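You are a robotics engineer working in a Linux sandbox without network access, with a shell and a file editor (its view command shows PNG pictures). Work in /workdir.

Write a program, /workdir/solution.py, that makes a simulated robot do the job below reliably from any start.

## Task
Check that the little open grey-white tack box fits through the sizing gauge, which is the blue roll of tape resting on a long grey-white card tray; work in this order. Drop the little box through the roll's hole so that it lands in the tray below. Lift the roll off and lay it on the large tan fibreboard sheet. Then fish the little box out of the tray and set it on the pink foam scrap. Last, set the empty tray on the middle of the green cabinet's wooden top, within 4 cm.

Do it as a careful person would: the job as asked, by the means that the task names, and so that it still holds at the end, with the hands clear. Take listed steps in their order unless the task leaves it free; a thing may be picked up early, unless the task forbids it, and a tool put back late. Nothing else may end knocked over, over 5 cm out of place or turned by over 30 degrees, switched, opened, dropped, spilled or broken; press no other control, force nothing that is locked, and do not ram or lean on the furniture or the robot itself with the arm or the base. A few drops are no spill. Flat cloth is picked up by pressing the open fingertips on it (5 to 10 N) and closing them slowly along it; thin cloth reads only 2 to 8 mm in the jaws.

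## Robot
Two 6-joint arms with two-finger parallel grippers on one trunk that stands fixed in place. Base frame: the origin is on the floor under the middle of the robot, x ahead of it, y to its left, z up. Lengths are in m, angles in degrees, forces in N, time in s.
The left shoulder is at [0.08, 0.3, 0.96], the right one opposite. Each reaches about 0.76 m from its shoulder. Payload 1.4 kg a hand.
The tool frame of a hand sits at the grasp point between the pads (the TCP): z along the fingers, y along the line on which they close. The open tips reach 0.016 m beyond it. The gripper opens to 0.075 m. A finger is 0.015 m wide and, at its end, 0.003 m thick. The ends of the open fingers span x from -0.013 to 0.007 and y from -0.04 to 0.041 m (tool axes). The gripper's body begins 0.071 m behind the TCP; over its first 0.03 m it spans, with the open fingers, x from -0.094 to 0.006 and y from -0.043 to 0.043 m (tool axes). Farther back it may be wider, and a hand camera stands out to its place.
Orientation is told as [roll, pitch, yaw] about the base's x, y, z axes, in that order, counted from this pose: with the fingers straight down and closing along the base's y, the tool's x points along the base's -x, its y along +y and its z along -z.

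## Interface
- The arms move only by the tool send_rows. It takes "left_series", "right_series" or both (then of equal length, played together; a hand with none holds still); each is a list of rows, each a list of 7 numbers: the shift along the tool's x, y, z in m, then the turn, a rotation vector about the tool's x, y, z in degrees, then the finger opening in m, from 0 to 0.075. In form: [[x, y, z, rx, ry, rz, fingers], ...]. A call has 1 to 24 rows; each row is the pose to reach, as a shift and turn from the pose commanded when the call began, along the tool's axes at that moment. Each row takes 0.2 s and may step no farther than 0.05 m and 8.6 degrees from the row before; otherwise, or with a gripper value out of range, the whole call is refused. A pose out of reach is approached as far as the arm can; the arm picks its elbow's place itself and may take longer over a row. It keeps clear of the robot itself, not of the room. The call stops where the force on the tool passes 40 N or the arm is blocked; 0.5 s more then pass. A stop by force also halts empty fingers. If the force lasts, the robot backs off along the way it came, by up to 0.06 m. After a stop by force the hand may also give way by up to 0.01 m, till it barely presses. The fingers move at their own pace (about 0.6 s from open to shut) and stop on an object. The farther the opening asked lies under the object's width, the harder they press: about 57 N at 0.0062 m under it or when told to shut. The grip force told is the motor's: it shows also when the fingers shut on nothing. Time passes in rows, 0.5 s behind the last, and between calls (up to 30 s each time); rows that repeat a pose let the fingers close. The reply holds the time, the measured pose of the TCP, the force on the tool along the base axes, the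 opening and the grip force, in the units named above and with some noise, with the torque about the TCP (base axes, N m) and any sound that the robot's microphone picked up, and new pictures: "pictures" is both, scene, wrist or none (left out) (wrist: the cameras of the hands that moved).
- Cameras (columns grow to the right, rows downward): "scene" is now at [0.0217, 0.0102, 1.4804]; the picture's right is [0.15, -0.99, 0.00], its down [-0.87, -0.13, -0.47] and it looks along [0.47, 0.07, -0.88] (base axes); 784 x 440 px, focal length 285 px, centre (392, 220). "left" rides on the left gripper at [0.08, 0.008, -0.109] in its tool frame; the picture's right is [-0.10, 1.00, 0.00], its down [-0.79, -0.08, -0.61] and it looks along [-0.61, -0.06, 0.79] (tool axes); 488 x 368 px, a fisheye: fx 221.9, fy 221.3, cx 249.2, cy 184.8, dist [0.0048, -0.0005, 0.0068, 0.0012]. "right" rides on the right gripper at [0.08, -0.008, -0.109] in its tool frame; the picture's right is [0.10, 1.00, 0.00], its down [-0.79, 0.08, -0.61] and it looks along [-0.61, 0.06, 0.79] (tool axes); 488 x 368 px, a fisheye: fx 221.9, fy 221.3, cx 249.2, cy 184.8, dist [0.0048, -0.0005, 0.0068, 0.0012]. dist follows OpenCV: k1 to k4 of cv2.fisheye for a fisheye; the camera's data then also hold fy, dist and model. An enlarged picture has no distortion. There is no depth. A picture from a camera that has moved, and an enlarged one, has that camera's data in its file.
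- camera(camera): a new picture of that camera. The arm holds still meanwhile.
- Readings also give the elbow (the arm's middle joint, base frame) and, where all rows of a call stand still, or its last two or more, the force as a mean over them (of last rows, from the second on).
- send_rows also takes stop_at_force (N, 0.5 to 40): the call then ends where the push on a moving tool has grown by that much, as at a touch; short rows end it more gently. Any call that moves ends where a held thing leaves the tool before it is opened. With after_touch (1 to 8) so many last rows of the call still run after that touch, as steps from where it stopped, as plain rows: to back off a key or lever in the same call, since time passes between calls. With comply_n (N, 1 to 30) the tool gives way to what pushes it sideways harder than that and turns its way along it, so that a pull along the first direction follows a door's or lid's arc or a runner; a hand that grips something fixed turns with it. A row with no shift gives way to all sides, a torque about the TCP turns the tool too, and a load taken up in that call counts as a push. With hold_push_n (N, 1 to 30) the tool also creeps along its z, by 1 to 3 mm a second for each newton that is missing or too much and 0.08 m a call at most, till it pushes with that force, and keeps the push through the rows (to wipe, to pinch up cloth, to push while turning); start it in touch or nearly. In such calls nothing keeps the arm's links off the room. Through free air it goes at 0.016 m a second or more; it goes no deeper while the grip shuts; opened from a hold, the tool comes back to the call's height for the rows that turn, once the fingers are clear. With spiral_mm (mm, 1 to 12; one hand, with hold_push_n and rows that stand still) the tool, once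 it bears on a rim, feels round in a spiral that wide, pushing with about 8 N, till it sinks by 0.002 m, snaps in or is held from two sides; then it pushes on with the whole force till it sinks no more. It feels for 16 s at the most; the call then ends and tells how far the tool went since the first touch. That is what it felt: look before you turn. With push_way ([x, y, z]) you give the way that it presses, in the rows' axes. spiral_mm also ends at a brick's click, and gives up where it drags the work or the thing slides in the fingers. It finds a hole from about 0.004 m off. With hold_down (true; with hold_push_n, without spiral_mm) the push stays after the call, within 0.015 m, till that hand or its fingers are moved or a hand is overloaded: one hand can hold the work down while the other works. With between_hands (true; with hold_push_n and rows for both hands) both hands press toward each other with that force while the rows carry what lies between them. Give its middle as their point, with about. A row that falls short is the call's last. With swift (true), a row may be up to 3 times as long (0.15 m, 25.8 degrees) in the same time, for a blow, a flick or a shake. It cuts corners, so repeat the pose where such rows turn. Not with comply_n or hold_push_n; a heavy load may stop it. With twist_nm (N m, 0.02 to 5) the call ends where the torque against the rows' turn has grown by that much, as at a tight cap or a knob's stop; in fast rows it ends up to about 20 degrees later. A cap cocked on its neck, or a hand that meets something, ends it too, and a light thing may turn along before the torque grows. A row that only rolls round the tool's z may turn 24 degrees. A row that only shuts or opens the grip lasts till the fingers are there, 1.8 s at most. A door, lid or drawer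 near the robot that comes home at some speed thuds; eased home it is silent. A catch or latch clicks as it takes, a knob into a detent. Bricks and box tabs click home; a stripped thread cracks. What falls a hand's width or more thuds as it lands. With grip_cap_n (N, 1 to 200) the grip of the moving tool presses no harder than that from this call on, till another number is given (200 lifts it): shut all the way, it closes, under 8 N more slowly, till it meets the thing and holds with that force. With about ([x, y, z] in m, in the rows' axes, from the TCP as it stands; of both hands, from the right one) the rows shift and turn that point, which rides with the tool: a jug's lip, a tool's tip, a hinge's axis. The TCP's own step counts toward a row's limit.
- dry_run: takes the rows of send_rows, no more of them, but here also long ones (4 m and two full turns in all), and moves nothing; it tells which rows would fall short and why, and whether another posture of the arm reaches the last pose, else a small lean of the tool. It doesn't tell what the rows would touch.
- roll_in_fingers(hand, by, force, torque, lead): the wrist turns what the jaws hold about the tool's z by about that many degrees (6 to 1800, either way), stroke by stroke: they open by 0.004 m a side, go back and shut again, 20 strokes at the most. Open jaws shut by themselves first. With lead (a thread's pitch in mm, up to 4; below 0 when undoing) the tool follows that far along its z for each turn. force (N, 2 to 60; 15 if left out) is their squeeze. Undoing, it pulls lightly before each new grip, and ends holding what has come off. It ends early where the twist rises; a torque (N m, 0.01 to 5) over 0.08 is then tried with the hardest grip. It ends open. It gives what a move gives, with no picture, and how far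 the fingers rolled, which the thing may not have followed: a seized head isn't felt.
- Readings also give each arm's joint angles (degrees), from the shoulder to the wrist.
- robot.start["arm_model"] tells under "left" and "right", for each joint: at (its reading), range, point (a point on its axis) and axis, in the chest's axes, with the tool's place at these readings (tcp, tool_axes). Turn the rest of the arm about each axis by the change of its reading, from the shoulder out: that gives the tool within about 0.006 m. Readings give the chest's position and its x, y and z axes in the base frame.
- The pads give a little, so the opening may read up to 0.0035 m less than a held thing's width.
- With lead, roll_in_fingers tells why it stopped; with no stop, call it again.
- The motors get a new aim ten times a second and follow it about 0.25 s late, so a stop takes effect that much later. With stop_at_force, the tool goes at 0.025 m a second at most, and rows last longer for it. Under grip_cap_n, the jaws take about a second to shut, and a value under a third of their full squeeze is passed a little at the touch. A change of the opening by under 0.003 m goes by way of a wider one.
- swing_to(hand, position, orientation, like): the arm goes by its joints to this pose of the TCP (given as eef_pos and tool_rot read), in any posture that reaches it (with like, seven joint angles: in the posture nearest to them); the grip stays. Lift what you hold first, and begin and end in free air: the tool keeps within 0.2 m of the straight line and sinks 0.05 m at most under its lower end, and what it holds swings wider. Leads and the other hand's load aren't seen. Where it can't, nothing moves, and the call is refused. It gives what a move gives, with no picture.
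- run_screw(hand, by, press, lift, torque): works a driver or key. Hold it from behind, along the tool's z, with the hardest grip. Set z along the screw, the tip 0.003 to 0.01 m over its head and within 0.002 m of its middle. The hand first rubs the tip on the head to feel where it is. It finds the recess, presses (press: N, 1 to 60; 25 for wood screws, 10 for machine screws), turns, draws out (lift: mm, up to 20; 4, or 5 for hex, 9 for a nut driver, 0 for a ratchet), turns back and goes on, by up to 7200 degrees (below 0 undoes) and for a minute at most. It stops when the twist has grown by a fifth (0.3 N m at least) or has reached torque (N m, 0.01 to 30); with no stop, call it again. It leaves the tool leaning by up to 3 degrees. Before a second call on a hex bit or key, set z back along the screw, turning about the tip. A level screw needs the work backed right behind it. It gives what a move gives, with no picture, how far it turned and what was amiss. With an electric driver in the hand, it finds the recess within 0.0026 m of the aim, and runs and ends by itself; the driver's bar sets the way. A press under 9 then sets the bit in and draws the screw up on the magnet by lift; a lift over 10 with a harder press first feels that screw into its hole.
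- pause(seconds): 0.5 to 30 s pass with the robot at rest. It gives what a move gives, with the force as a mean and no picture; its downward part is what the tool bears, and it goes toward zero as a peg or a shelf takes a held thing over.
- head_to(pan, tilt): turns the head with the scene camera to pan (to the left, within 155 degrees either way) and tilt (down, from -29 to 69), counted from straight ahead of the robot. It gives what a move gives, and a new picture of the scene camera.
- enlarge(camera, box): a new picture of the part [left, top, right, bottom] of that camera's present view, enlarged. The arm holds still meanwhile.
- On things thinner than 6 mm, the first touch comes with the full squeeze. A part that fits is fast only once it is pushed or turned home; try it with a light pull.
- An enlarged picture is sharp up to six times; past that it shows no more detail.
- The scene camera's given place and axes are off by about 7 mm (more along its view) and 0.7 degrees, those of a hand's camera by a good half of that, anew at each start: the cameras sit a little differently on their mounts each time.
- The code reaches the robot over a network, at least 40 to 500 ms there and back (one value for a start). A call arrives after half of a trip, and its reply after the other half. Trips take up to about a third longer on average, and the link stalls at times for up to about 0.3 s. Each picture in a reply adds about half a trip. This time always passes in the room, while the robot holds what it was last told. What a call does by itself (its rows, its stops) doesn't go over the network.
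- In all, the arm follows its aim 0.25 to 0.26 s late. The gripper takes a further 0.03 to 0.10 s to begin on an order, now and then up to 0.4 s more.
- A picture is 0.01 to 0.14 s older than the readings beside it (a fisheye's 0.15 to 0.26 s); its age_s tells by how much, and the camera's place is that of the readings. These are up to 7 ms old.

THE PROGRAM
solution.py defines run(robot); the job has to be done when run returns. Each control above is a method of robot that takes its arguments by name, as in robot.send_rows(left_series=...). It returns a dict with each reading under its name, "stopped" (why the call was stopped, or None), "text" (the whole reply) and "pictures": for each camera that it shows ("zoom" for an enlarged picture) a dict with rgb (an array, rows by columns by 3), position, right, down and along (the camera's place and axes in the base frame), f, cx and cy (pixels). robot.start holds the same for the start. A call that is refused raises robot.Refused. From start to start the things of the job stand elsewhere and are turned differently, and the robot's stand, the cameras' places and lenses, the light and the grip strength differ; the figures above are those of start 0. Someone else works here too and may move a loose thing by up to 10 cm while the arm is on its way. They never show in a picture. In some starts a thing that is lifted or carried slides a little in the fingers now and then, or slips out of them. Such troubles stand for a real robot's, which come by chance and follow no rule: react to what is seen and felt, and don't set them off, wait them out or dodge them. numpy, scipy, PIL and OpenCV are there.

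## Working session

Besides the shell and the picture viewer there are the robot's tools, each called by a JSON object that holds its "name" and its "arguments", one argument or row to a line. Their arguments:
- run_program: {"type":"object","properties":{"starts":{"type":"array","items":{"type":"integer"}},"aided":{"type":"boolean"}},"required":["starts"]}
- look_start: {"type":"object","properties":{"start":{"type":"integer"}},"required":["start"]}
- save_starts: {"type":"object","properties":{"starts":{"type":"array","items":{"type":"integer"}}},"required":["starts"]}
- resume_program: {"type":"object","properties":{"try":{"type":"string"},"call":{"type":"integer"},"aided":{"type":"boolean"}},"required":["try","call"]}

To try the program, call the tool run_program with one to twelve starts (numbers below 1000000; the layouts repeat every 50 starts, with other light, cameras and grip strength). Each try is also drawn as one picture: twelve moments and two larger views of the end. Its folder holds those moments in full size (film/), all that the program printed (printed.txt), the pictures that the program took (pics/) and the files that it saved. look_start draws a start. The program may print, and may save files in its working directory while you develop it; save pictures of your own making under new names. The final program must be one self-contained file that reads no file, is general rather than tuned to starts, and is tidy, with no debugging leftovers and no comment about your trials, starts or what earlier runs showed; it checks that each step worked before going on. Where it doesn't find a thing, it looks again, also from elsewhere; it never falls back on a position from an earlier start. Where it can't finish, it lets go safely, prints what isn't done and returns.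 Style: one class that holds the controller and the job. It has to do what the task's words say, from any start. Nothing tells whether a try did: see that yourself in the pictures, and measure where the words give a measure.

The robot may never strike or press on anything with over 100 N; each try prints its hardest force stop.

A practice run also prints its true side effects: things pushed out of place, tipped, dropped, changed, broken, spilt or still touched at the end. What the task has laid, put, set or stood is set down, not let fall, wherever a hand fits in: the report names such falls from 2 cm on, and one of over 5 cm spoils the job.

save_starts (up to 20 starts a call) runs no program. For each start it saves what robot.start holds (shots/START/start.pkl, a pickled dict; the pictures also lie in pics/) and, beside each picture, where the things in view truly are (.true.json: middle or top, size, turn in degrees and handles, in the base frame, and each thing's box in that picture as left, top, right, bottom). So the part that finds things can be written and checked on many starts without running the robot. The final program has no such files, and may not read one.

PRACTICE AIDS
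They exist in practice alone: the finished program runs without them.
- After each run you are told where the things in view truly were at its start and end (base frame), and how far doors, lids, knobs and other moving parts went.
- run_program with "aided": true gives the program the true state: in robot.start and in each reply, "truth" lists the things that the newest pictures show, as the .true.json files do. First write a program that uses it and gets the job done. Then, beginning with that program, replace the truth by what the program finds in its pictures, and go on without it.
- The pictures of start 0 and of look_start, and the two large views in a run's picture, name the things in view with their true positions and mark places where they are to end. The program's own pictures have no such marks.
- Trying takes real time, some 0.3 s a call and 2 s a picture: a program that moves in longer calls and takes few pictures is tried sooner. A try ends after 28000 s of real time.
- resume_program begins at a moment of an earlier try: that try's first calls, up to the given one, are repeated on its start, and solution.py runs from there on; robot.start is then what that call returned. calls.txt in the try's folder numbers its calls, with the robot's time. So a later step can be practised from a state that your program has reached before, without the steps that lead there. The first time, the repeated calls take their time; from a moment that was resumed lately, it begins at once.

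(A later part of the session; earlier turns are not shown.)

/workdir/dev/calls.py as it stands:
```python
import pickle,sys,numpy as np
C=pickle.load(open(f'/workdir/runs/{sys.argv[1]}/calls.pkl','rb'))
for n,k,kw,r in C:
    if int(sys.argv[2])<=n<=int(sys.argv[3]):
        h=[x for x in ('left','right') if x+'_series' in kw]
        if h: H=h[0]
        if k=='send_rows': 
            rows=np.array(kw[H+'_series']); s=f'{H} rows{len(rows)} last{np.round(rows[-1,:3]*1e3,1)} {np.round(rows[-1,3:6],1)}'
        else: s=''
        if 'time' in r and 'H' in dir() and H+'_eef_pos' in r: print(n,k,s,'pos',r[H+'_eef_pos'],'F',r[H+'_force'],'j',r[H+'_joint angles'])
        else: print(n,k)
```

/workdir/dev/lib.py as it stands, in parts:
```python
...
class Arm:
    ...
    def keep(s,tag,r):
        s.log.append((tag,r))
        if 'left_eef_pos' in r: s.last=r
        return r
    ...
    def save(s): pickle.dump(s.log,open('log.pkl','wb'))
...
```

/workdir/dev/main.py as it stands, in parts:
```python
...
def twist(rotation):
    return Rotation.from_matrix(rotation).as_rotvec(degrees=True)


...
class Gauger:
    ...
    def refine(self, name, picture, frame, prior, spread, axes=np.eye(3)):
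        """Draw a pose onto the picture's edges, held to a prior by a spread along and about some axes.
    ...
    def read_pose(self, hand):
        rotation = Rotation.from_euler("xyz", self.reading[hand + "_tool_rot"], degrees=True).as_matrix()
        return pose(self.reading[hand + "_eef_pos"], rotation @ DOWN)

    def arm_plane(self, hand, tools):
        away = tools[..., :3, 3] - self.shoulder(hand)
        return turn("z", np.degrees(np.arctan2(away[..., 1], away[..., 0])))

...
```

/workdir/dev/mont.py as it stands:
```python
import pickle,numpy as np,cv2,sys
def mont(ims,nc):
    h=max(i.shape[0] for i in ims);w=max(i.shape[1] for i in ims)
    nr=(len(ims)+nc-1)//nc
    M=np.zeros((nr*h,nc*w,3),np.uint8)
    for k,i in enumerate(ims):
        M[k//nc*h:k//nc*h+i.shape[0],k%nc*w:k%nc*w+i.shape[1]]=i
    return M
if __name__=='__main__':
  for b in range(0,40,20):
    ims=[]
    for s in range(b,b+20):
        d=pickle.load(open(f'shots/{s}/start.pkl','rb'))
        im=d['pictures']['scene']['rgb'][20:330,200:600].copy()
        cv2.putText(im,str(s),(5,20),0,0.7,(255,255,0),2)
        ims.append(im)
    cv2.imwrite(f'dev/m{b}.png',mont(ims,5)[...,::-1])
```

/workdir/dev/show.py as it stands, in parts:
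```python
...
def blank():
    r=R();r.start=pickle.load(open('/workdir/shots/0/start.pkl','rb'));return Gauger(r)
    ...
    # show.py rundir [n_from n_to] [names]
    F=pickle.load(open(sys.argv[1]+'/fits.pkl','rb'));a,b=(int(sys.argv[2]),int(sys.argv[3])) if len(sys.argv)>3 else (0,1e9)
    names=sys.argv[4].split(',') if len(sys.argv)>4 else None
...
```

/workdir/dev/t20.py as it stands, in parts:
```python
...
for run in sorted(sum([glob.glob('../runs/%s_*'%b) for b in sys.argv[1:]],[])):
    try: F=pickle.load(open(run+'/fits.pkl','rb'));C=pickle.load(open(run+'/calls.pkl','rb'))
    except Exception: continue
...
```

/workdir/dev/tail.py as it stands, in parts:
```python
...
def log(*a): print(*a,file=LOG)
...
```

```bash
cd /workdir; cat > dev/sv <<'E'
#!/bin/bash
# short view of a run: surveys (box/roll only), plans, slips, failures
grep -E "SLIP|survey|plan|look .* False|GIVE|letgo|grip 0.0 |STOP" /workdir/runs/$1/log.txt | sed -E 's/ (sheet|foam|top)\([^)]*\)//g; s/ tray\([^)]*\)ERR[^ ]* [^ ]* [^ ]*//; s/\[0.0 0.0 0.0\] \[0.0 0.0 0.0\] //; s/: the force on.*//; s/; the commanded.*//' | awk -v a=${2:-0} -v b=${3:-9999} '{n=substr($1,2)+0} n>=a&&n<=b' | cut -c1-${4:-170}
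E
chmod +x dev/sv; dev/sv 018_start156 0 999; echo; dev/sv 018_start217 140 999
```

```text
[13] survey True 13 roll(0.567 0.016 0.912 y-0 t0)ERR[-3.8 10.4 0.5]t0 box(0.518 -0.086 0.878 y147 t0)ERR[-2.5 10.4 0.0]t0
[13] plan box roll ('right', '(0.512 -0.082 0.889 h-33 s0 t42)', 0.052, 0.036, 'roll') 0.1s
[28]   grip 0.0 0.0349 20.4
[33] SLIP ('box', 'roll') f0.75 (0.552 -0.015 0.968 y-159 t1)
[37] GIVE UP ('right', 'box')
[38]   letgo box ERR[0.7 13.1 33.0]t0 ([0.552, -0.028, 0.933], [0.925, 0.941], -160.0)
[68] survey False 26 roll(0.567 0.016 0.912 y0 t0)ERR[-3.8 10.0 0.5]t0
[68] plan roll sheet ('left', '(0.576 0.063 0.922 h-15 s-0 t38)', 0.046, 0.0165, 'sheet') 0.2s
[87]   grip 0.0 0.019 37.0
[92] SLIP ('roll', 'sheet') f0.18 (0.525 0.031 0.937 y-12 t3)
[96] GIVE UP ('left', 'roll')
[97]   letgo roll ERR[27.4 -15.4 43.1]t19 ([0.502, 0.044, 0.9], [0.865, 0.934], -149.0)
[108] survey True 7 roll(0.499 0.053 0.900 y179 t19)ERR[-3.0 8.7 -0.2]t19 box(0.423 0.081 0.884 y16 t13)ERR[-0.2 11.5 -7.7]t25
[108] plan roll sheet ('left', '(0.494 0.010 0.922 h-4 s-14 t22)', 0.046, 0.0165, 'sheet') 81.1s
[124]   grip 0.0 0.019 35.6
[140]   letgo roll ERR[1.1 5.5 -0.2]t10 ([0.375, 0.095, 0.893], [0.868, 0.918], 177.0)
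[152] survey False 8 roll(0.374 0.103 0.891 y0 t8)ERR[-2.1 7.7 -2.4]t10
[152] plan roll sheet ('left', '(0.327 0.118 0.895 h-105 s8 t26)', 0.046, 0.0165, 'sheet') 0.2s
[168]   grip 0.0 0.0181 33.4
[184]   letgo roll ERR[-2.4 7.9 -1.5]t9 ([0.401, 0.081, 0.895], [0.871, 0.92], -162.0)
[196] survey False 8 roll(0.392 0.094 0.890 y0 t8)ERR[-1.3 8.3 -3.6]t10
[196] plan roll sheet ('left', '(0.436 0.085 0.907 h-105 s8 t26)', 0.046, 0.0165, 'sheet') 0.2s
[214]   grip 0.0 0.0181 32.1
[236]   letgo roll ERR[-5.8 6.7 0.5]t11 ([0.407, 0.082, 0.895], [0.871, 0.918], -123.0)
[268] survey True 28 roll(0.397 0.094 0.883 y-0 t0)ERR[3.3 9.2 -11.5]t10 box(0.611 0.024 0.892 y45 t90)ERR[167.8 -42.3 12.0]t0
[268] plan box foam None 0.1s

[147]   letgo roll ERR[-2.3 0.0 0.4]t1 ([0.537, 0.151, 0.885], [0.871, 0.899], 170.0)
[163] survey True 12 roll(0.536 0.155 0.882 y-0 t0)ERR[-0.8 4.8 -1.5]t0 box(0.579 -0.043 0.882 y42 t180)ERR[-1.6 3.9 0.0]t180
[163] plan box foam ('left', '(0.582 -0.046 0.892 h-48 s0 t50)', 0.075, 0.05, 'right') 0.1s
[170]   look box False q0.74 b0.74 bias [9.5 7.2 -42.5] [-0.2 9.4 -1.3] 
[170] GIVE UP ('left', 'box')
[179] survey True 9 roll(0.536 0.155 0.882 y-0 t0)ERR[-0.7 4.8 -1.5]t0 box(0.577 -0.041 0.882 y42 t180)ERR[-1.2 3.7 0.0]t180
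[179] plan box foam ('left', '(0.580 -0.044 0.892 h-48 s0 t50)', 0.075, 0.05, 'right') 0.1s
[191]   look box False q0.72 b0.00 [-11.3 14.7 -39.4] [-2.5 0.1 2.1] bias [19.4 -0.3 -18.4] [1.7 13.3 -3.6] 
[191] GIVE UP ('left', 'box')
[201] survey True 10 roll(0.536 0.155 0.882 y-0 t0)ERR[-0.7 4.8 -1.5]t0 box(0.574 -0.040 0.882 y41 t180)ERR[-0.9 4.1 0.0]t180
[201] plan box foam None 0.2s
```

```bash
cd /workdir; dev/lg 018_start217 20 200 200 | grep -E "look|mount|SLIP|GIVE"; echo; dev/sv 018_start175 135 999 150; echo; dev/sv 018_start171 30 999 150 | grep -v "grip 0.0"
```

```text
[20]   look box True q0.86  [-0.9 2.1 0.1] [-0.1 0.2 0.5] bias [0.1 -22.9 9.2] [1.1 -0.8 -2.6] 
[35] SLIP ('box', 'roll') f0.93 (0.576 -0.064 0.960 y51 t1)
[39] GIVE UP ('right', 'box')
[61]   mount left [1.9 3.6 3.2]
[62]   look roll True q0.89  [-20.0 1.6 13.5] [-3.8 -4.7 0.0] bias [18.2 8.4 -13.5] [1.0 5.9 -0.0] 
[62] GIVE UP ('left', 'roll')
[73]   look roll True q0.85  [11.5 -3.9 -0.4] [-0.4 -0.5 -0.0] bias [-8.5 -14.3 9.5] [1.7 -0.6 -2.6] 
[76]   look roll True q0.83  [0.9 -0.1 -0.4] [0.1 0.4 0.0] bias [-9.2 -13.8 9.9] [1.4 -0.8 -2.6] 
[95] SLIP ('roll', 'sheet') f0.25 (0.561 -0.011 0.940 y-1 t2)
[99] GIVE UP ('right', 'roll')
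[115]   look roll True q0.87  [10.7 -5.4 -5.4] [2.6 0.9 -0.0] bias [6.2 8.3 -8.1] [-0.9 3.9 0.1] 
[120]   look roll True q0.95  [3.5 -3.3 6.0] [-0.2 0.2 -0.0] bias [1.6 9.6 -14.1] [-0.6 3.8 0.1] 
[123]   look roll True q0.94  [0.3 0.5 -0.3] [-0.1 0.1 0.0] bias [1.6 9.1 -13.9] [-0.5 3.8 0.1] 
[138]   look sheet True q0.87  [-2.0 7.3 -2.5] [-0.1 -1.3 1.5] bias [4.9 2.3 -11.3] [-0.7 5.0 -1.4] ERR[-0.8 2.3 0.4]t2
[167]   look box True q0.75 b0.64 [-6.5 -1.6 31.2] [-2.8 -3.4 -0.2] bias [9.5 7.2 -42.5] [-0.2 9.4 -1.3] 
[170]   look box False q0.74 b0.74 [0.0 0.0 0.0] [0.0 0.0 0.0] bias [9.5 7.2 -42.5] [-0.2 9.4 -1.3] 
[170] GIVE UP ('left', 'box')
[183]   look box True q0.74 b0.65 [7.1 -3.0 15.3] [-1.4 -2.3 -0.0] bias [1.9 5.9 -57.8] [-0.2 12.0 -1.3] 
[191]   look box False q0.72 b0.00 [-11.3 14.7 -39.4] [-2.5 0.1 2.1] bias [19.4 -0.3 -18.4] [1.7 13.3 -3.6] 
[191] GIVE UP ('left', 'box')

[143] survey True 9 roll(0.551 0.102 0.882 y-0 t0)ERR[4.3 -0.3 -1.5]t0 box(0.649 -0.152 0.899 y111 t90)ERR[1.6 -0.6 0.0]t90
[143] plan box foam ('right', '(0.646 -0.151 0.920 h-20 s0 t48)', 0.047, 0.036, 'right') 0.1s
[149]   look box False q0.77  bias [-8.6 6.8 1.3] [-3.0 -3.6 2.2] 
[149] GIVE UP ('right', 'box')
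[159] survey True 10 roll(0.551 0.102 0.882 y-0 t0)ERR[4.4 -0.3 -1.5]t0 box(0.649 -0.152 0.899 y-179 t90)ERR[1.6 -0.6 0.0]t90
[159] plan box foam ('right', '(0.648 -0.153 0.919 h70 s0 t56)', 0.046, 0.016, 'right') 0.2s
[162] GIVE UP ('right', 'box')
[169] survey True 7 roll(0.551 0.102 0.882 y-0 t0)ERR[4.3 -0.3 -1.5]t0 box(0.649 -0.152 0.899 y49 t90)ERR[1.7 -0.6 0.0]t90
[169] plan box foam ('right', '(0.646 -0.151 0.920 h-20 s0 t46)', 0.047, 0.036, 'right') 0.1s
[189]   grip 0.0 0.034 23.8
[194] SLIP ('box', 'foam') f0.20 (0.639 -0.137 0.937 y-176 t95)
[198] GIVE UP ('right', 'box')
[199]   letgo box ERR[9.0 -0.5 37.1]t90 ([0.63, -0.137, 0.899], [0.874, 0.924], -22.0)
[211] survey True 8 roll(0.551 0.102 0.882 y-0 t0)ERR[4.3 -0.3 -1.5]t0 box(0.631 -0.138 0.899 y-97 t90)ERR[1.3 -1.0 0.0]t90
[211] plan box foam ('right', '(0.628 -0.138 0.922 h2 s0 t34)', 0.066, 0.036, 'right') 0.1s
[227]   grip 0.0 0.034 24.7
[240]   letgo box ERR[2.8 3.2 -3.1]t90 ([0.529, -0.079, 0.898], [0.871, 0.925], -11.0)
[254] survey True 10 roll(0.551 0.102 0.882 y-0 t0)ERR[4.4 -0.3 -1.5]t0 box(0.539 -0.080 0.888 y169 t90)ERR[9.2 -1.3 -7.0]t90
[254] plan box foam ('right', '(0.537 -0.080 0.904 h-11 s0 t22)', 0.046, 0.016, 'right') 0.3s
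[271]   grip 0.0 0.0147 24.8
[284]   letgo box ERR[12.7 -1.6 -9.9]t91 ([0.52, -0.075, 0.896], [0.87, 0.922], -5.0)
[298] survey True 10 roll(0.551 0.102 0.882 y-0 t0)ERR[4.3 -0.3 -1.5]t0 box(0.524 -0.075 0.895 y-10 t90)ERR[1.9 -0.4 0.0]t90
[298] plan box foam ('right', '(0.522 -0.076 0.918 h21 s0 t22)', 0.046, 0.016, 'right') 0.2s
[316]   grip 0.0 0.015 25.7
[327]   letgo box ERR[4.8 3.7 -3.4]t89 ([0.529, -0.08, 0.897], [0.87, 0.925], 50.0)
[339] survey True 8 roll(0.551 0.102 0.882 y-0 t0)ERR[4.4 -0.3 -1.5]t0 box(0.534 -0.077 0.895 y-177 t90)ERR[2.7 -0.3 0.0]t90
[339] plan box foam ('right', '(0.531 -0.079 0.918 h40 s0 t30)', 0.046, 0.016, 'right') 0.3s
[353]   grip 0.0 0.015 25.5
[364]   letgo box ERR[3.6 -2.1 0.8]t91 ([0.53, -0.074, 0.895], [0.87, 0.921], -54.0)
[376] survey True 8 roll(0.551 0.102 0.882 y-0 t0)ERR[4.4 -0.3 -1.5]t0 box(0.533 -0.074 0.895 y177 t90)ERR[2.7 -0.5 0.0]t90
[376] plan box foam ('right', '(0.530 -0.075 0.918 h20 s0 t30)', 0.046, 0.016, 'right') 0.2s
[390]   grip 0.0 0.015 25.1
[401]   letgo box ERR[4.7 2.1 -1.7]t88 ([0.527, -0.079, 0.897], [0.872, 0.922], 128.0)
[413] survey True 8 roll(0.551 0.102 0.882 y-0 t0)ERR[4.3 -0.3 -1.5]t0 box(0.529 -0.079 0.895 y-1 t90)ERR[1.9 0.4 0.0]t90
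[413] plan box foam ('right', '(0.527 -0.080 0.918 h30 s0 t26)', 0.046, 0.016, 'right') 0.2s
[427]   grip 0.0 0.015 25.6
[442]   letgo box ERR[3.2 -2.7 0.4]t92 ([0.529, -0.073, 0.897], [0.87, 0.923], -17.0)
[454] survey True 8 roll(0.551 0.102 0.882 y-0 t0)ERR[4.3 -0.3 -1.5]t0 box(0.534 -0.075 0.895 y-2 t90)ERR[2.0 -0.6 0.0]t90
[454] plan box foam ('right', '(0.534 -0.077 0.918 h-89 s0 t-30)', 0.066, 0.036, 'foam') 1.2s
[475]   grip 0.0 0.034 24.6
[490]   letgo box ERR[3.6 2.7 3.8]t171 ([0.684, -0.263, 0.884], [0.872, 0.896], 21.0)
[504] survey True 10 roll(0.551 0.102 0.882 y-0 t0)ERR[4.3 -0.3 -1.5]t0 box(0.686 -0.265 0.878 y20 t180)ERR[3.9 -3.3 -2.0]t180

[36] SLIP ('box', 'roll') f0.78 (0.612 -0.115 0.967 y136 t2)
[40] GIVE UP ('right', 'box')
[41]   letgo box ERR[34.7 -32.3 72.7]t90 ([0.577, -0.083, 0.895], [0.87, 0.92], -59.0)
[53] survey True 8 roll(0.648 -0.156 0.912 y-0 t0)ERR[-1.9 -5.4 0.5]t0 box(0.576 -0.087 0.895 y162 t90)ERR[-1.3 -4.0 0.0]t90
[53] plan box roll ('right', '(0.573 -0.089 0.918 h30 s-0 t34)', 0.046, 0.016, 'right') 0.1s
[82]   letgo box ERR[3.3 0.9 -7.1]t88 ([0.527, -0.053, 0.898], [0.87, 0.925], 19.0)
[94] survey True 8 roll(0.648 -0.156 0.912 y-0 t0)ERR[-1.9 -5.4 0.5]t0 box(0.521 -0.059 0.895 y13 t90)ERR[-1.1 -3.7 0.0]t90
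[94] plan box roll ('right', '(0.519 -0.060 0.918 h34 s0 t26)', 0.046, 0.016, 'right') 0.2s
[132]   letgo box ERR[2.1 1.0 -4.6]t89 ([0.531, -0.051, 0.895], [0.87, 0.921], -103.0)
[144] survey True 8 roll(0.648 -0.156 0.912 y-0 t0)ERR[-1.9 -5.5 0.5]t0 box(0.530 -0.055 0.895 y105 t90)ERR[-0.8 -3.9 0.0]t90
[144] plan box roll ('right', '(0.528 -0.056 0.918 h30 s0 t26)', 0.046, 0.016, 'right') 0.2s
[175]   letgo box ERR[-0.4 -4.1 0.6]t90 ([0.531, -0.048, 0.896], [0.87, 0.922], -149.0)
[189] survey True 10 roll(0.648 -0.156 0.912 y-0 t0)ERR[-2.0 -5.5 0.5]t0 box(0.531 -0.051 0.895 y2 t90)ERR[-1.1 -4.2 0.0]t90
[189] plan box roll ('right', '(0.528 -0.053 0.918 h31 s0 t30)', 0.046, 0.016, 'right') 0.2s
[216]   letgo box ERR[-0.1 -3.5 -0.3]t90 ([0.533, -0.047, 0.895], [0.87, 0.92], -158.0)
[228] survey True 8 roll(0.648 -0.156 0.912 y-0 t0)ERR[-1.9 -5.4 0.5]t0 box(0.531 -0.051 0.895 y171 t90)ERR[-1.5 -3.7 0.0]t90
[228] plan box roll ('right', '(0.529 -0.052 0.918 h30 s0 t30)', 0.046, 0.016, 'right') 0.2s
[253]   letgo box ERR[1.8 -5.5 0.5]t90 ([0.531, -0.046, 0.895], [0.87, 0.92], -126.0)
[265] survey True 8 roll(0.648 -0.156 0.912 y-0 t0)ERR[-1.9 -5.4 0.5]t0 box(0.531 -0.050 0.895 y153 t90)ERR[-1.5 -4.2 0.0]t90
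[265] plan box roll ('right', '(0.528 -0.052 0.918 h30 s0 t30)', 0.046, 0.016, 'right') 0.2s
[294]   letgo box ERR[-0.4 -6.4 1.2]t90 ([0.532, -0.045, 0.895], [0.87, 0.92], -119.0)
[306] survey True 8 roll(0.648 -0.156 0.912 y-0 t0)ERR[-1.9 -5.4 0.5]t0 box(0.530 -0.049 0.895 y151 t90)ERR[-1.5 -3.6 0.0]t90
[306] plan box roll ('right', '(0.528 -0.050 0.918 h30 s0 t30)', 0.046, 0.016, 'right') 0.2s
[341]   letgo box ERR[-0.2 -5.3 -1.0]t91 ([0.53, -0.047, 0.896], [0.87, 0.922], -170.0)
[353] survey True 8 roll(0.648 -0.156 0.912 y-0 t0)ERR[-1.9 -5.4 0.5]t0 box(0.532 -0.051 0.895 y177 t90)ERR[1.1 -3.9 0.0]t90
[353] plan box roll ('right', '(0.529 -0.052 0.918 h19 s0 t34)', 0.046, 0.016, 'right') 0.2s
[382]   letgo box ERR[-0.6 -3.6 -0.4]t90 ([0.533, -0.049, 0.896], [0.87, 0.922], 32.0)
[394] survey True 8 roll(0.648 -0.156 0.912 y-0 t0)ERR[-1.9 -5.4 0.5]t0 box(0.530 -0.054 0.895 y164 t90)ERR[-0.8 -4.1 0.0]t90
[394] plan box roll ('right', '(0.528 -0.056 0.918 h32 s0 t30)', 0.046, 0.016, 'right') 0.2s
[421]   letgo box ERR[0.7 -2.8 -3.0]t90 ([0.53, -0.049, 0.895], [0.87, 0.92], 120.0)
[433] survey True 8 roll(0.648 -0.156 0.912 y-0 t0)ERR[-2.0 -5.5 0.5]t0 box(0.529 -0.053 0.895 y-112 t90)ERR[-1.2 -4.1 0.0]t90
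```

```bash
cd /workdir; dev/lg 018_start114 30 205 190 | grep -v "    appr" | sed -E 's/ (sheet|foam|top)\([^)]*\)//g; s/ (tray|roll)\([^)]*\)ERR[^ ]* [^ ]* [^ ]*//g'; cd dev; python show.py ../runs/018_start217 164 192 tray
```

```text
[31]   inhand True q0.86 [-0.7 0.3 1.5] [0.4 -0.3 -0.2] gap 0.0343 ERR[3.6 5.8 -0.1]t1
[33] SLIP ('box', 'roll') f0.56 (0.523 -0.136 0.964 y-174 t1)
[37] GIVE UP ('right', 'box')
[38]   letgo box ERR[9.7 13.9 71.4]t32 ([0.513, -0.151, 0.893], [0.87, 0.916], -178.0)
[40]   grip 0.045 0.0444 0.0
[48] survey True 6 box(0.529 -0.150 0.878 y176 t0)ERR[16.3 1.3 -15.0]t32 sheet(0.433 0.10
[48] plan box roll ('right', '(0.522 -0.166 0.892 h-4 s-0 t34)', 0.016, 0.0015, 'roll') 0.2s
[51]   look box False q0.49  [0.0 0.0 0.0] [0.0 0.0 0.0] bias [-0.7 -4.9 -0.4] [0.1 -0.6 0.2] 
[51] GIVE UP ('right', 'box')
[59] survey True 8 box(0.529 -0.150 0.878 y176 t0)ERR[16.3 1.3 -15.0]t32 sheet(0.433 0.10
[59] plan box roll ('right', '(0.522 -0.166 0.892 h-4 s-0 t34)', 0.016, 0.0015, 'roll') 0.4s
[62]   look box True q0.50  [12.0 -1.8 -13.2] [-3.7 4.1 -5.9] bias [-11.7 0.2 12.8] [2.5 -5.6 6.1] 
[67]   look box True q0.51  [8.9 0.7 -6.2] [2.5 2.3 -2.2] bias [-20.5 1.9 19.0] [-0.6 -7.3 8.1] 
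[70]   look box False q0.58  [0.0 0.0 0.0] [0.0 0.0 0.0] bias [-20.5 1.9 19.0] [-0.6 -7.3 8.1] 
[70] GIVE UP ('right', 'box')
[78] survey True 8 box(0.529 -0.150 0.878 y176 t0)ERR[16.3 1.2 -15.0]t32 sheet(0.433 0.10
[78] plan box roll ('right', '(0.529 -0.156 0.889 h86 s-0 t38)', 0.075, 0.05, 'roll') 0.2s
[81]   look box False q0.41  [0.0 0.0 0.0] [0.0 0.0 0.0] bias [-20.5 1.9 19.0] [-0.6 -7.3 8.1] 
[81] GIVE UP ('right', 'box')
[89] survey True 8 box(0.529 -0.150 0.878 y176 t0)ERR[16.3 1.2 -15.0]t32 sheet(0.433 0.10
[89] plan box roll ('right', '(0.529 -0.156 0.889 h86 s-0 t38)', 0.075, 0.05, 'roll') 1.0s
[92]   look box False q0.42  [0.0 0.0 0.0] [0.0 0.0 0.0] bias [-20.5 1.9 19.0] [-0.6 -7.3 8.1] 
[92] GIVE UP ('right', 'box')
[100] survey True 8 box(0.529 -0.150 0.878 y-4 t0)ERR[16.3 1.2 -15.0]t32 sheet(0.433 0.10
[100] plan box roll ('right', '(0.529 -0.152 0.890 h-94 s0 t22)', 0.075, 0.05, 'roll') 0.4s
[104]   look box False q0.64  [0.0 0.0 0.0] [0.0 0.0 0.0] bias [-20.5 1.9 19.0] [-0.6 -7.3 8.1] 
[104] GIVE UP ('right', 'box')
[112] survey True 8 box(0.529 -0.150 0.878 y176 t0)ERR[16.3 1.3 -15.0]t32 sheet(0.433 0.1
[112] plan box roll ('right', '(0.553 -0.157 0.892 h86 s0 t30)', 0.016, 0.0015, 'roll') 0.7s
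[115]   look box False q0.44  [0.0 0.0 0.0] [0.0 0.0 0.0] bias [-20.5 1.9 19.0] [-0.6 -7.3 8.1] 
[115] GIVE UP ('right', 'box')
[123] survey True 8 box(0.529 -0.150 0.878 y-4 t0)ERR[16.3 1.2 -15.0]t32 sheet(0.433 0.10
[123] plan box roll ('right', '(0.523 -0.166 0.892 h-4 s-0 t26)', 0.016, 0.0015, 'roll') 0.4s
[126]   look box True q0.51  [15.6 -2.9 3.9] [1.6 10.5 0.5] bias [-34.7 9.2 15.1] [-4.4 -17.2 7.3] 
[131]   look box False q0.78  [0.0 0.0 0.0] [0.0 0.0 0.0] bias [-34.7 9.2 15.1] [-4.4 -17.2 7.3] 
[131] GIVE UP ('right', 'box')
[139] survey True 8 box(0.529 -0.150 0.878 y176 t0)ERR[16.2 1.2 -15.0]t32 sheet(0.433 0.1
[139] plan box roll ('right', '(0.527 -0.166 0.892 h-4 s-0 t6)', 0.016, 0.0015, 'roll') 0.3s
[142]   look box True q0.63  [4.7 -1.9 6.4] [2.1 3.9 0.8] bias [-38.6 12.4 8.7] [-7.2 -20.6 6.2] 
[147]   look box True q0.55  [-12.0 2.5 -3.0] [1.6 -0.3 0.2] bias [-27.9 6.4 11.7] [-8.7 -20.0 5.7] 
[150]   look box True q0.58  [-0.7 0.8 3.5] [-0.7 -1.8 -0.1] bias [-27.4 5.4 8.2] [-7.6 -18.4 5.9] 
[162]   grip 0.0 0.0024 27.0
[165]   inhand True q0.89 [-11.5 -0.8 -1.0] [-0.1 -14.9 -0.4] gap 0.0021 ERR[25.6 1.8 -11.4]t35
[169]   inhand True q0.85 [-0.8 -0.3 0.3] [0.0 0.5 -0.2] gap 0.0021 ERR[20.3 11.8 -9.5]t18
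[170]   look roll False q0.81  [0.0 0.0 0.0] [0.0 0.0 0.0] bias [-27.4 5.4 8.2] [-7.6 -18.4 5.9] ERR[20.3 11.8 -9.5]t18
[170] GIVE UP ('right', 'box')
[176]   letgo box ERR[20.6 12.4 -11.7]t23 ([0.417, -0.059, 0.89], [0.873, 0.908], -175.0)
[178]   grip 0.018 0.0171 0.0
[188] survey True 8 box(0.419 -0.053 0.878 y4 t0)ERR[0.2 4.6 0.0]t0 sheet(0.433 0.100 0.8
[188] plan box roll ('right', '(0.416 -0.054 0.890 h4 s0 t18)', 0.066, 0.036, 'roll') 0.2s
[191]   look box True q0.52  [8.5 -12.3 9.6] [5.6 -0.3 6.9] bias [-27.1 20.4 -1.4] [-11.0 -15.6 -2.0] 
[196]   look box False q0.41  [0.0 0.0 0.0] [0.0 0.0 0.0] bias [-27.1 20.4 -1.4] [-11.0 -15.6 -2.0] 
[196] GIVE UP ('right', 'box')
[204] survey True 8 box(0.419 -0.053 0.878 y4 t0)ERR[0.2 4.6 0.0]t0 sheet(0.433 0.100 0.8
5
```

View /workdir/dev/a.png

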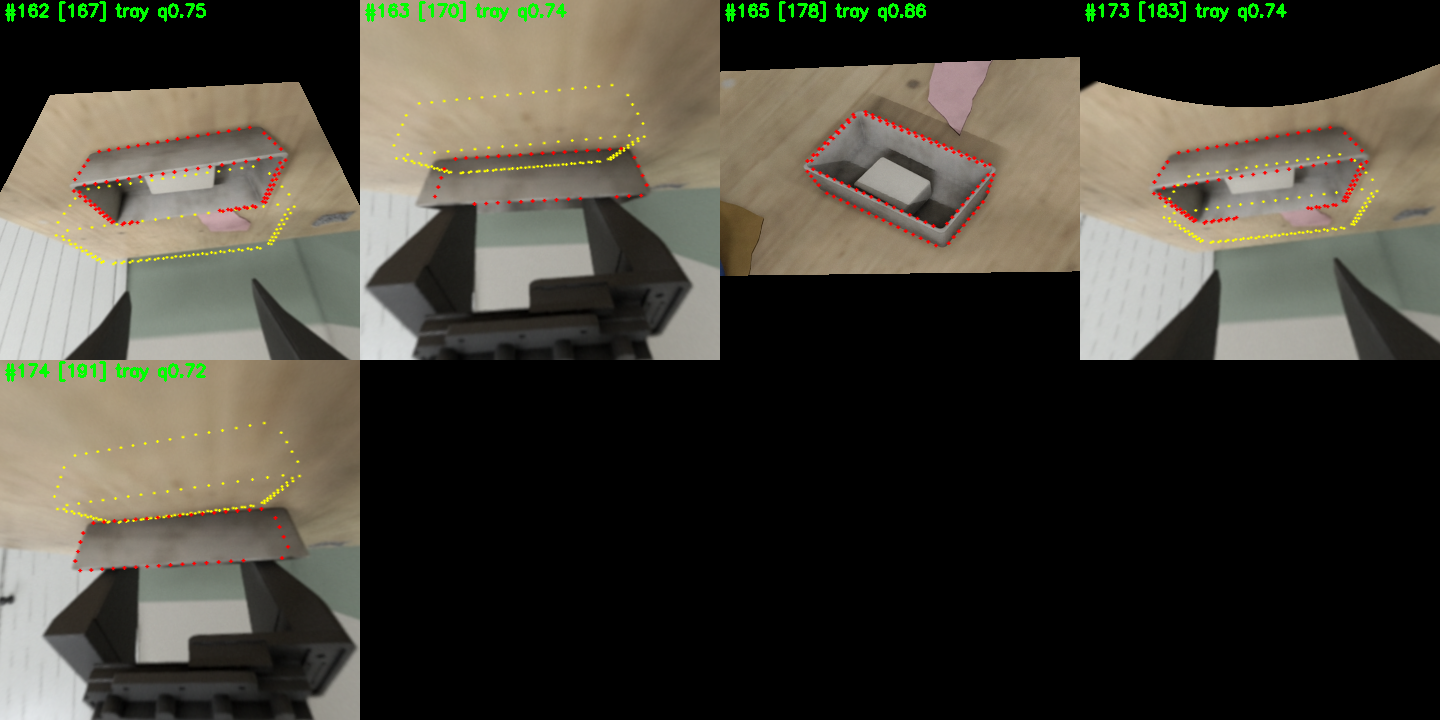

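```bash
cd /workdir; python dev/calls.py 018_start217 163 193 | cut -c1-200; sed -n 164,171p runs/018_start217/calls.txt; dev/lg 018_start217 163 192 200 | grep appr
```

```text
163 enlarge
164 send_rows left rows14 last[-275.5 -341.1  152.6] [ 26.9 -22.7  39.8] pos [0.5844, -0.0413, 0.941] F [1.2, -0.4, 1.0] j [30.1, 62.3, 0.0, 26.9, 48.7, 75.7, -11.9]
165 pause  pos [0.5872, -0.0427, 0.9332] F [7.5, -3.3, 1.1] j [30.1, 63.6, 0.0, 26.3, 48.2, 75.7, -12.0]
166 pause  pos [0.5878, -0.0432, 0.9328] F [10.9, -6.3, 1.8] j [30.1, 63.7, 0.0, 26.2, 48.0, 75.7, -12.0]
167 enlarge
168 send_rows left rows6 last[44.6  7.  43. ] [ 0.3  4.3 -0.6] pos [0.5911, -0.0439, 0.8824] F [9.8, -5.3, -1.1] j [30.1, 69.1, 0.0, 25.6, 46.3, 75.9, -12.6]
169 pause  pos [0.5912, -0.0445, 0.8831] F [6.6, -3.1, 0.6] j [30.1, 69.1, 0.0, 25.5, 46.2, 75.9, -12.6]
170 camera
171 send_rows left rows3 last[-20.7  -6.3 -42.3] [-0.1 -0.1 -0.1] pos [0.5786, -0.0369, 0.9166] F [7.4, -3.7, 0.1] j [30.1, 65.9, 0.0, 23.4, 52.7, 75.9, -12.7]
172 pause  pos [0.5786, -0.0368, 0.9164] F [8.5, -4.3, -0.4] j [30.1, 65.9, 0.0, 23.5, 52.7, 75.9, -12.7]
173 send_rows left rows15 last[ 319.     7.8 -318.8] [-24.6  22.8 -41. ] pos [0.3028, 0.3073, 0.9557] F [4.9, -2.1, -0.9] j [-2.4, -14.1, 0.0, 122.1, 53.2, 88.4, -2.0]
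174 pause  pos [0.2832, 0.3073, 0.9486] F [-1.7, -0.7, -4.8] j [-2.4, -14.1, 0.0, 123.3, 56.6, 88.5, -3.1]
175 pause  pos [0.2839, 0.3072, 0.9491] F [-0.9, -1.1, -3.4] j [-2.4, -14.2, 0.0, 123.1, 56.6, 88.5, -3.1]
176 enlarge
177 enlarge
178 enlarge
179 enlarge
180 send_rows left rows14 last[-277.6 -338.3  125.9] [ 24.6 -22.7  41.2] pos [0.5816, -0.0348, 0.9083] F [7.9, -3.8, 2.0] j [29.9, 66.0, 0.0, 25.1, 51.2, 76.3, -12.4]
181 pause  pos [0.5812, -0.0346, 0.9054] F [11.4, -6.3, 1.4] j [29.9, 66.4, 0.0, 24.9, 51.3, 76.3, -12.4]
182 pause  pos [0.5824, -0.0354, 0.9054] F [8.8, -3.8, 1.2] j [29.9, 66.4, 0.0, 25.1, 50.7, 76.3, -12.4]
183 camera
184 send_rows left rows4 last[28.4  1.4 36.7] [ 0.4  2.6 -0.5] pos [0.5895, -0.041, 0.8779] F [8.7, -5.1, 1.5] j [30.0, 69.3, 0.0, 25.7, 46.9, 76.2, -12.7]
185 pause  pos [0.5929, -0.0435, 0.8804] F [6.4, -2.3, 2.2] j [30.1, 69.3, 0.0, 25.6, 45.8, 76.2, -12.7]
186 pause  pos [0.5929, -0.0436, 0.8804] F [5.6, -2.6, 1.9] j [30.1, 69.3, 0.0, 25.7, 45.8, 76.2, -12.7]
187 send_rows left rows2 last[12.2 -2.8  4.8] [ 0. -0. -0.] pos [0.6035, -0.0495, 0.9056] F [5.6, -3.1, 6.3] j [30.1, 61.8, 0.0, 38.1, 34.1, 76.2, -12.7]
188 pause  pos [0.5978, -0.0471, 0.9014] F [-11.7, 7.8, 2.9] j [30.1, 61.3, 0.0, 39.3, 34.9, 75.9, -13.0]
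189 pause  pos [0.5856, -0.0397, 0.8769] F [-13.9, 6.9, -0.2] j [30.1, 62.5, 0.0, 40.0, 37.9, 75.9, -13.0]
190 pause  pos [0.5856, -0.0398, 0.8769] F [-13.1, 7.5, 0.1] j [30.1, 62.5, 0.0, 40.0, 37.9, 75.9, -13.0]
191 camera
192 send_rows left rows6 last[-49.   -8.9 -83.6] [-0.5 -3.2  0.9] pos [0.5693, -0.0302, 0.9439] F [10.4, -4.8, 1.4] j [30.0, 57.5, 0.0, 34.2, 49.2, 75.8, -13.1]
193 pause  pos [0.5692, -0.0303, 0.9437] F [4.5, -2.9, 0.3] j [30.0, 57.5, 0.0, 34.2, 49.2, 75.8, -13.1]
164 200.7 s send_rows
165 201.8 s pause
166 202.8 s pause
167 202.9 s enlarge
168 204.9 s send_rows
169 206.0 s pause
170 206.0 s camera
171 207.4 s send_rows
[169]     appr True (0.579 -0.044 0.924 h-48 s0 t50) miss [0.5 -1.4 1.3] calls 2 F [6.6 -3.1 0.6]
[190]     appr True (0.580 -0.044 0.924 h-48 s0 t50) miss [1.3 0.5 10.5] calls 7 F [-13.1 7.5 0.1]
```

```bash
cd /workdir/dev; cat > t21.py <<'E'
from show import *
np.set_printoptions(precision=1,suppress=True,linewidth=200)
run='../runs/018_start217';F=pickle.load(open(run+'/fits.pkl','rb'));C=pickle.load(open(run+'/calls.pkl','rb'))
g=blank()
for i in (162,163,173,174):
    f=F[i];g.things=f['things'];g.outline=f['outline']
    r=[c for c in C if c[0]<f['n'] and 'left_eef_pos' in c[3]][-1][3];g.reading=r;read=g.read_pose('left')
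    T,q=g.refine('tray',f['picture'],f['T'],f['T'],[.1,.1,.1,30,30,30])
    tool=f['guess']@np.linalg.inv(T)@f['picture']['tool'];pl=g.arm_plane('left',read)
    print(f['n'],'q%.2f'%q,'read',read[:3,3]*1e3,'true',tool[:3,3]*1e3,'true-read',pl.T@(tool-read)[:3,3]*1e3,twist(pl.T@tool[:3,:3]@read[:3,:3].T@pl),'age',f['picture'].get('age_s'))
for c in C[163:171]: print(c[0],c[1],c[3]['text'][:420].replace('\n',' | '))
E
python t21.py; ls ../runs/018_start217/film; cd ..; python - <<'E'
from PIL import Image
import glob
fs=sorted(glob.glob('runs/018_start217/film/*.png'))[-3:-1]
W=Image.new('RGB',(1568,440))
for i,f in enumerate(fs): W.paste(Image.open(f).resize((784,440)),((i%2)*784,0))
W.save('dev/a.png');print(fs)
E
```

```text
167 q0.73 read [587.8 -43.2 932.8] true [575.7 -44.  975.4] true-read [-9.7 -7.3 42.6] [ 0.2 -9.4  1.4] age 0.191
170 q0.60 read [591.2 -44.5 883.1] true [558.1 -35.1 896.7] true-read [-32.9 -10.1  13.6] [-1.3 -8.9  0.8] age 0.212
183 q0.72 read [582.4 -35.4 905.4] true [577.7 -39.3 963.2] true-read [-1.9 -5.8 57.8] [  0.1 -12.1   1.3] age 0.193
191 q0.79 read [585.6 -39.8 876.9] true [571.  -31.3 894.6] true-read [-16.9  -0.8  17.7] [ -1.7 -10.9   1.7] age 0.2
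164 send_rows time: 200.7 | left_eef_pos: [0.5844, -0.0413, 0.941] | left_tool_rot: [-3.2, -43.9, -46.3] | left_force: [1.2, -0.4, 1.0] | left_moment: [0.08, 0.11, 0.04] | left_finger_gap: 0.0748 | left_grip_force: 0.1 | left_joint angles: [30.1, 62.3, 0.0, 26.9, 48.7, 75.7, -11.9] | left_elbow: [0.2799, 0.1731, 1.0831] | right_eef_pos: [0.2707, -0.311, 1.009] | right_tool_rot: [1.4, -25.3, -3.1] | right_force: [1.0, 0.8, 0.5] | right_moment: [0.0, 0.05,
165 pause time: 201.8 | left_eef_pos: [0.5872, -0.0427, 0.9332] | left_tool_rot: [-3.2, -43.8, -46.3] | left_force: [7.5, -3.3, 1.1] | left_mean force: [10.94, -6.11, 1.19] | left_moment: [0.01, 0.04, 0.07] | left_finger_gap: 0.0748 | left_grip_force: 0.0 | left_joint angles: [30.1, 63.6, 0.0, 26.3, 48.2, 75.7, -12.0] | left_elbow: [0.2818, 0.171, 1.0779] | right_eef_pos: [0.2707, -0.311, 1.009] | right_tool_rot: [1.4, -25.3, -3.1] | right_force: [0.
166 pause time: 202.8 | left_eef_pos: [0.5878, -0.0432, 0.9328] | left_tool_rot: [-3.2, -44.0, -46.3] | left_force: [10.9, -6.3, 1.8] | left_mean force: [10.14, -5.68, 1.61] | left_moment: [0.02, 0.11, 0.05] | left_finger_gap: 0.0748 | left_grip_force: 0.0 | left_joint angles: [30.1, 63.7, 0.0, 26.2, 48.0, 75.7, -12.0] | left_elbow: [0.282, 0.1711, 1.0769] | right_eef_pos: [0.2707, -0.311, 1.009] | right_tool_rot: [1.4, -25.3, -3.1] | right_force: [1
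167 enlarge 1.15 times; it has an f, cx and cy of its own
168 send_rows time: 204.9 | left_eef_pos: [0.5911, -0.0439, 0.8824] | left_tool_rot: [-3.6, -41.0, -46.4] | left_force: [9.8, -5.3, -1.1] | left_moment: [0.04, 0.09, 0.01] | left_finger_gap: 0.0748 | left_grip_force: 0.0 | left_joint angles: [30.1, 69.1, 0.0, 25.6, 46.3, 75.9, -12.6] | left_elbow: [0.2912, 0.166, 1.054] | right_eef_pos: [0.2707, -0.3109, 1.009] | right_tool_rot: [1.4, -25.3, -3.1] | right_force: [1.3, 0.1, 1.8] | right_moment: [0.01, -0.
169 pause time: 206.0 | left_eef_pos: [0.5912, -0.0445, 0.8831] | left_tool_rot: [-3.5, -41.1, -46.4] | left_force: [6.6, -3.1, 0.6] | left_mean force: [6.83, -3.59, 1.48] | left_moment: [0.04, 0.1, 0.01] | left_finger_gap: 0.0748 | left_grip_force: 0.2 | left_joint angles: [30.1, 69.1, 0.0, 25.5, 46.2, 75.9, -12.6] | left_elbow: [0.2912, 0.166, 1.054] | right_eef_pos: [0.2707, -0.311, 1.009] | right_tool_rot: [1.4, -25.3, -3.1] | right_force: [1.6, 
170 camera taken
171 send_rows time: 207.4 | left_eef_pos: [0.5786, -0.0369, 0.9166] | left_tool_rot: [-4.0, -40.0, -46.2] | left_force: [7.4, -3.7, 0.1] | left_moment: [-0.04, -0.05, -0.05] | left_finger_gap: 0.0748 | left_grip_force: 0.2 | left_joint angles: [30.1, 65.9, 0.0, 23.4, 52.7, 75.9, -12.7] | left_elbow: [0.2859, 0.1689, 1.068] | right_eef_pos: [0.2707, -0.311, 1.009] | right_tool_rot: [1.4, -25.3, -3.1] | right_force: [1.1, 0.5, -0.1] | right_moment: [0.02, 
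00_0s.png
01_13s.png
02_25s.png
03_41s.png
04_64s.png
05_96s.png
06_108s.png
07_128s.png
08_155s.png
09_186s.png
10_212s.png
11_241s.png
['runs/018_start217/film/09_186s.png', 'runs/018_start217/film/10_212s.png']
```

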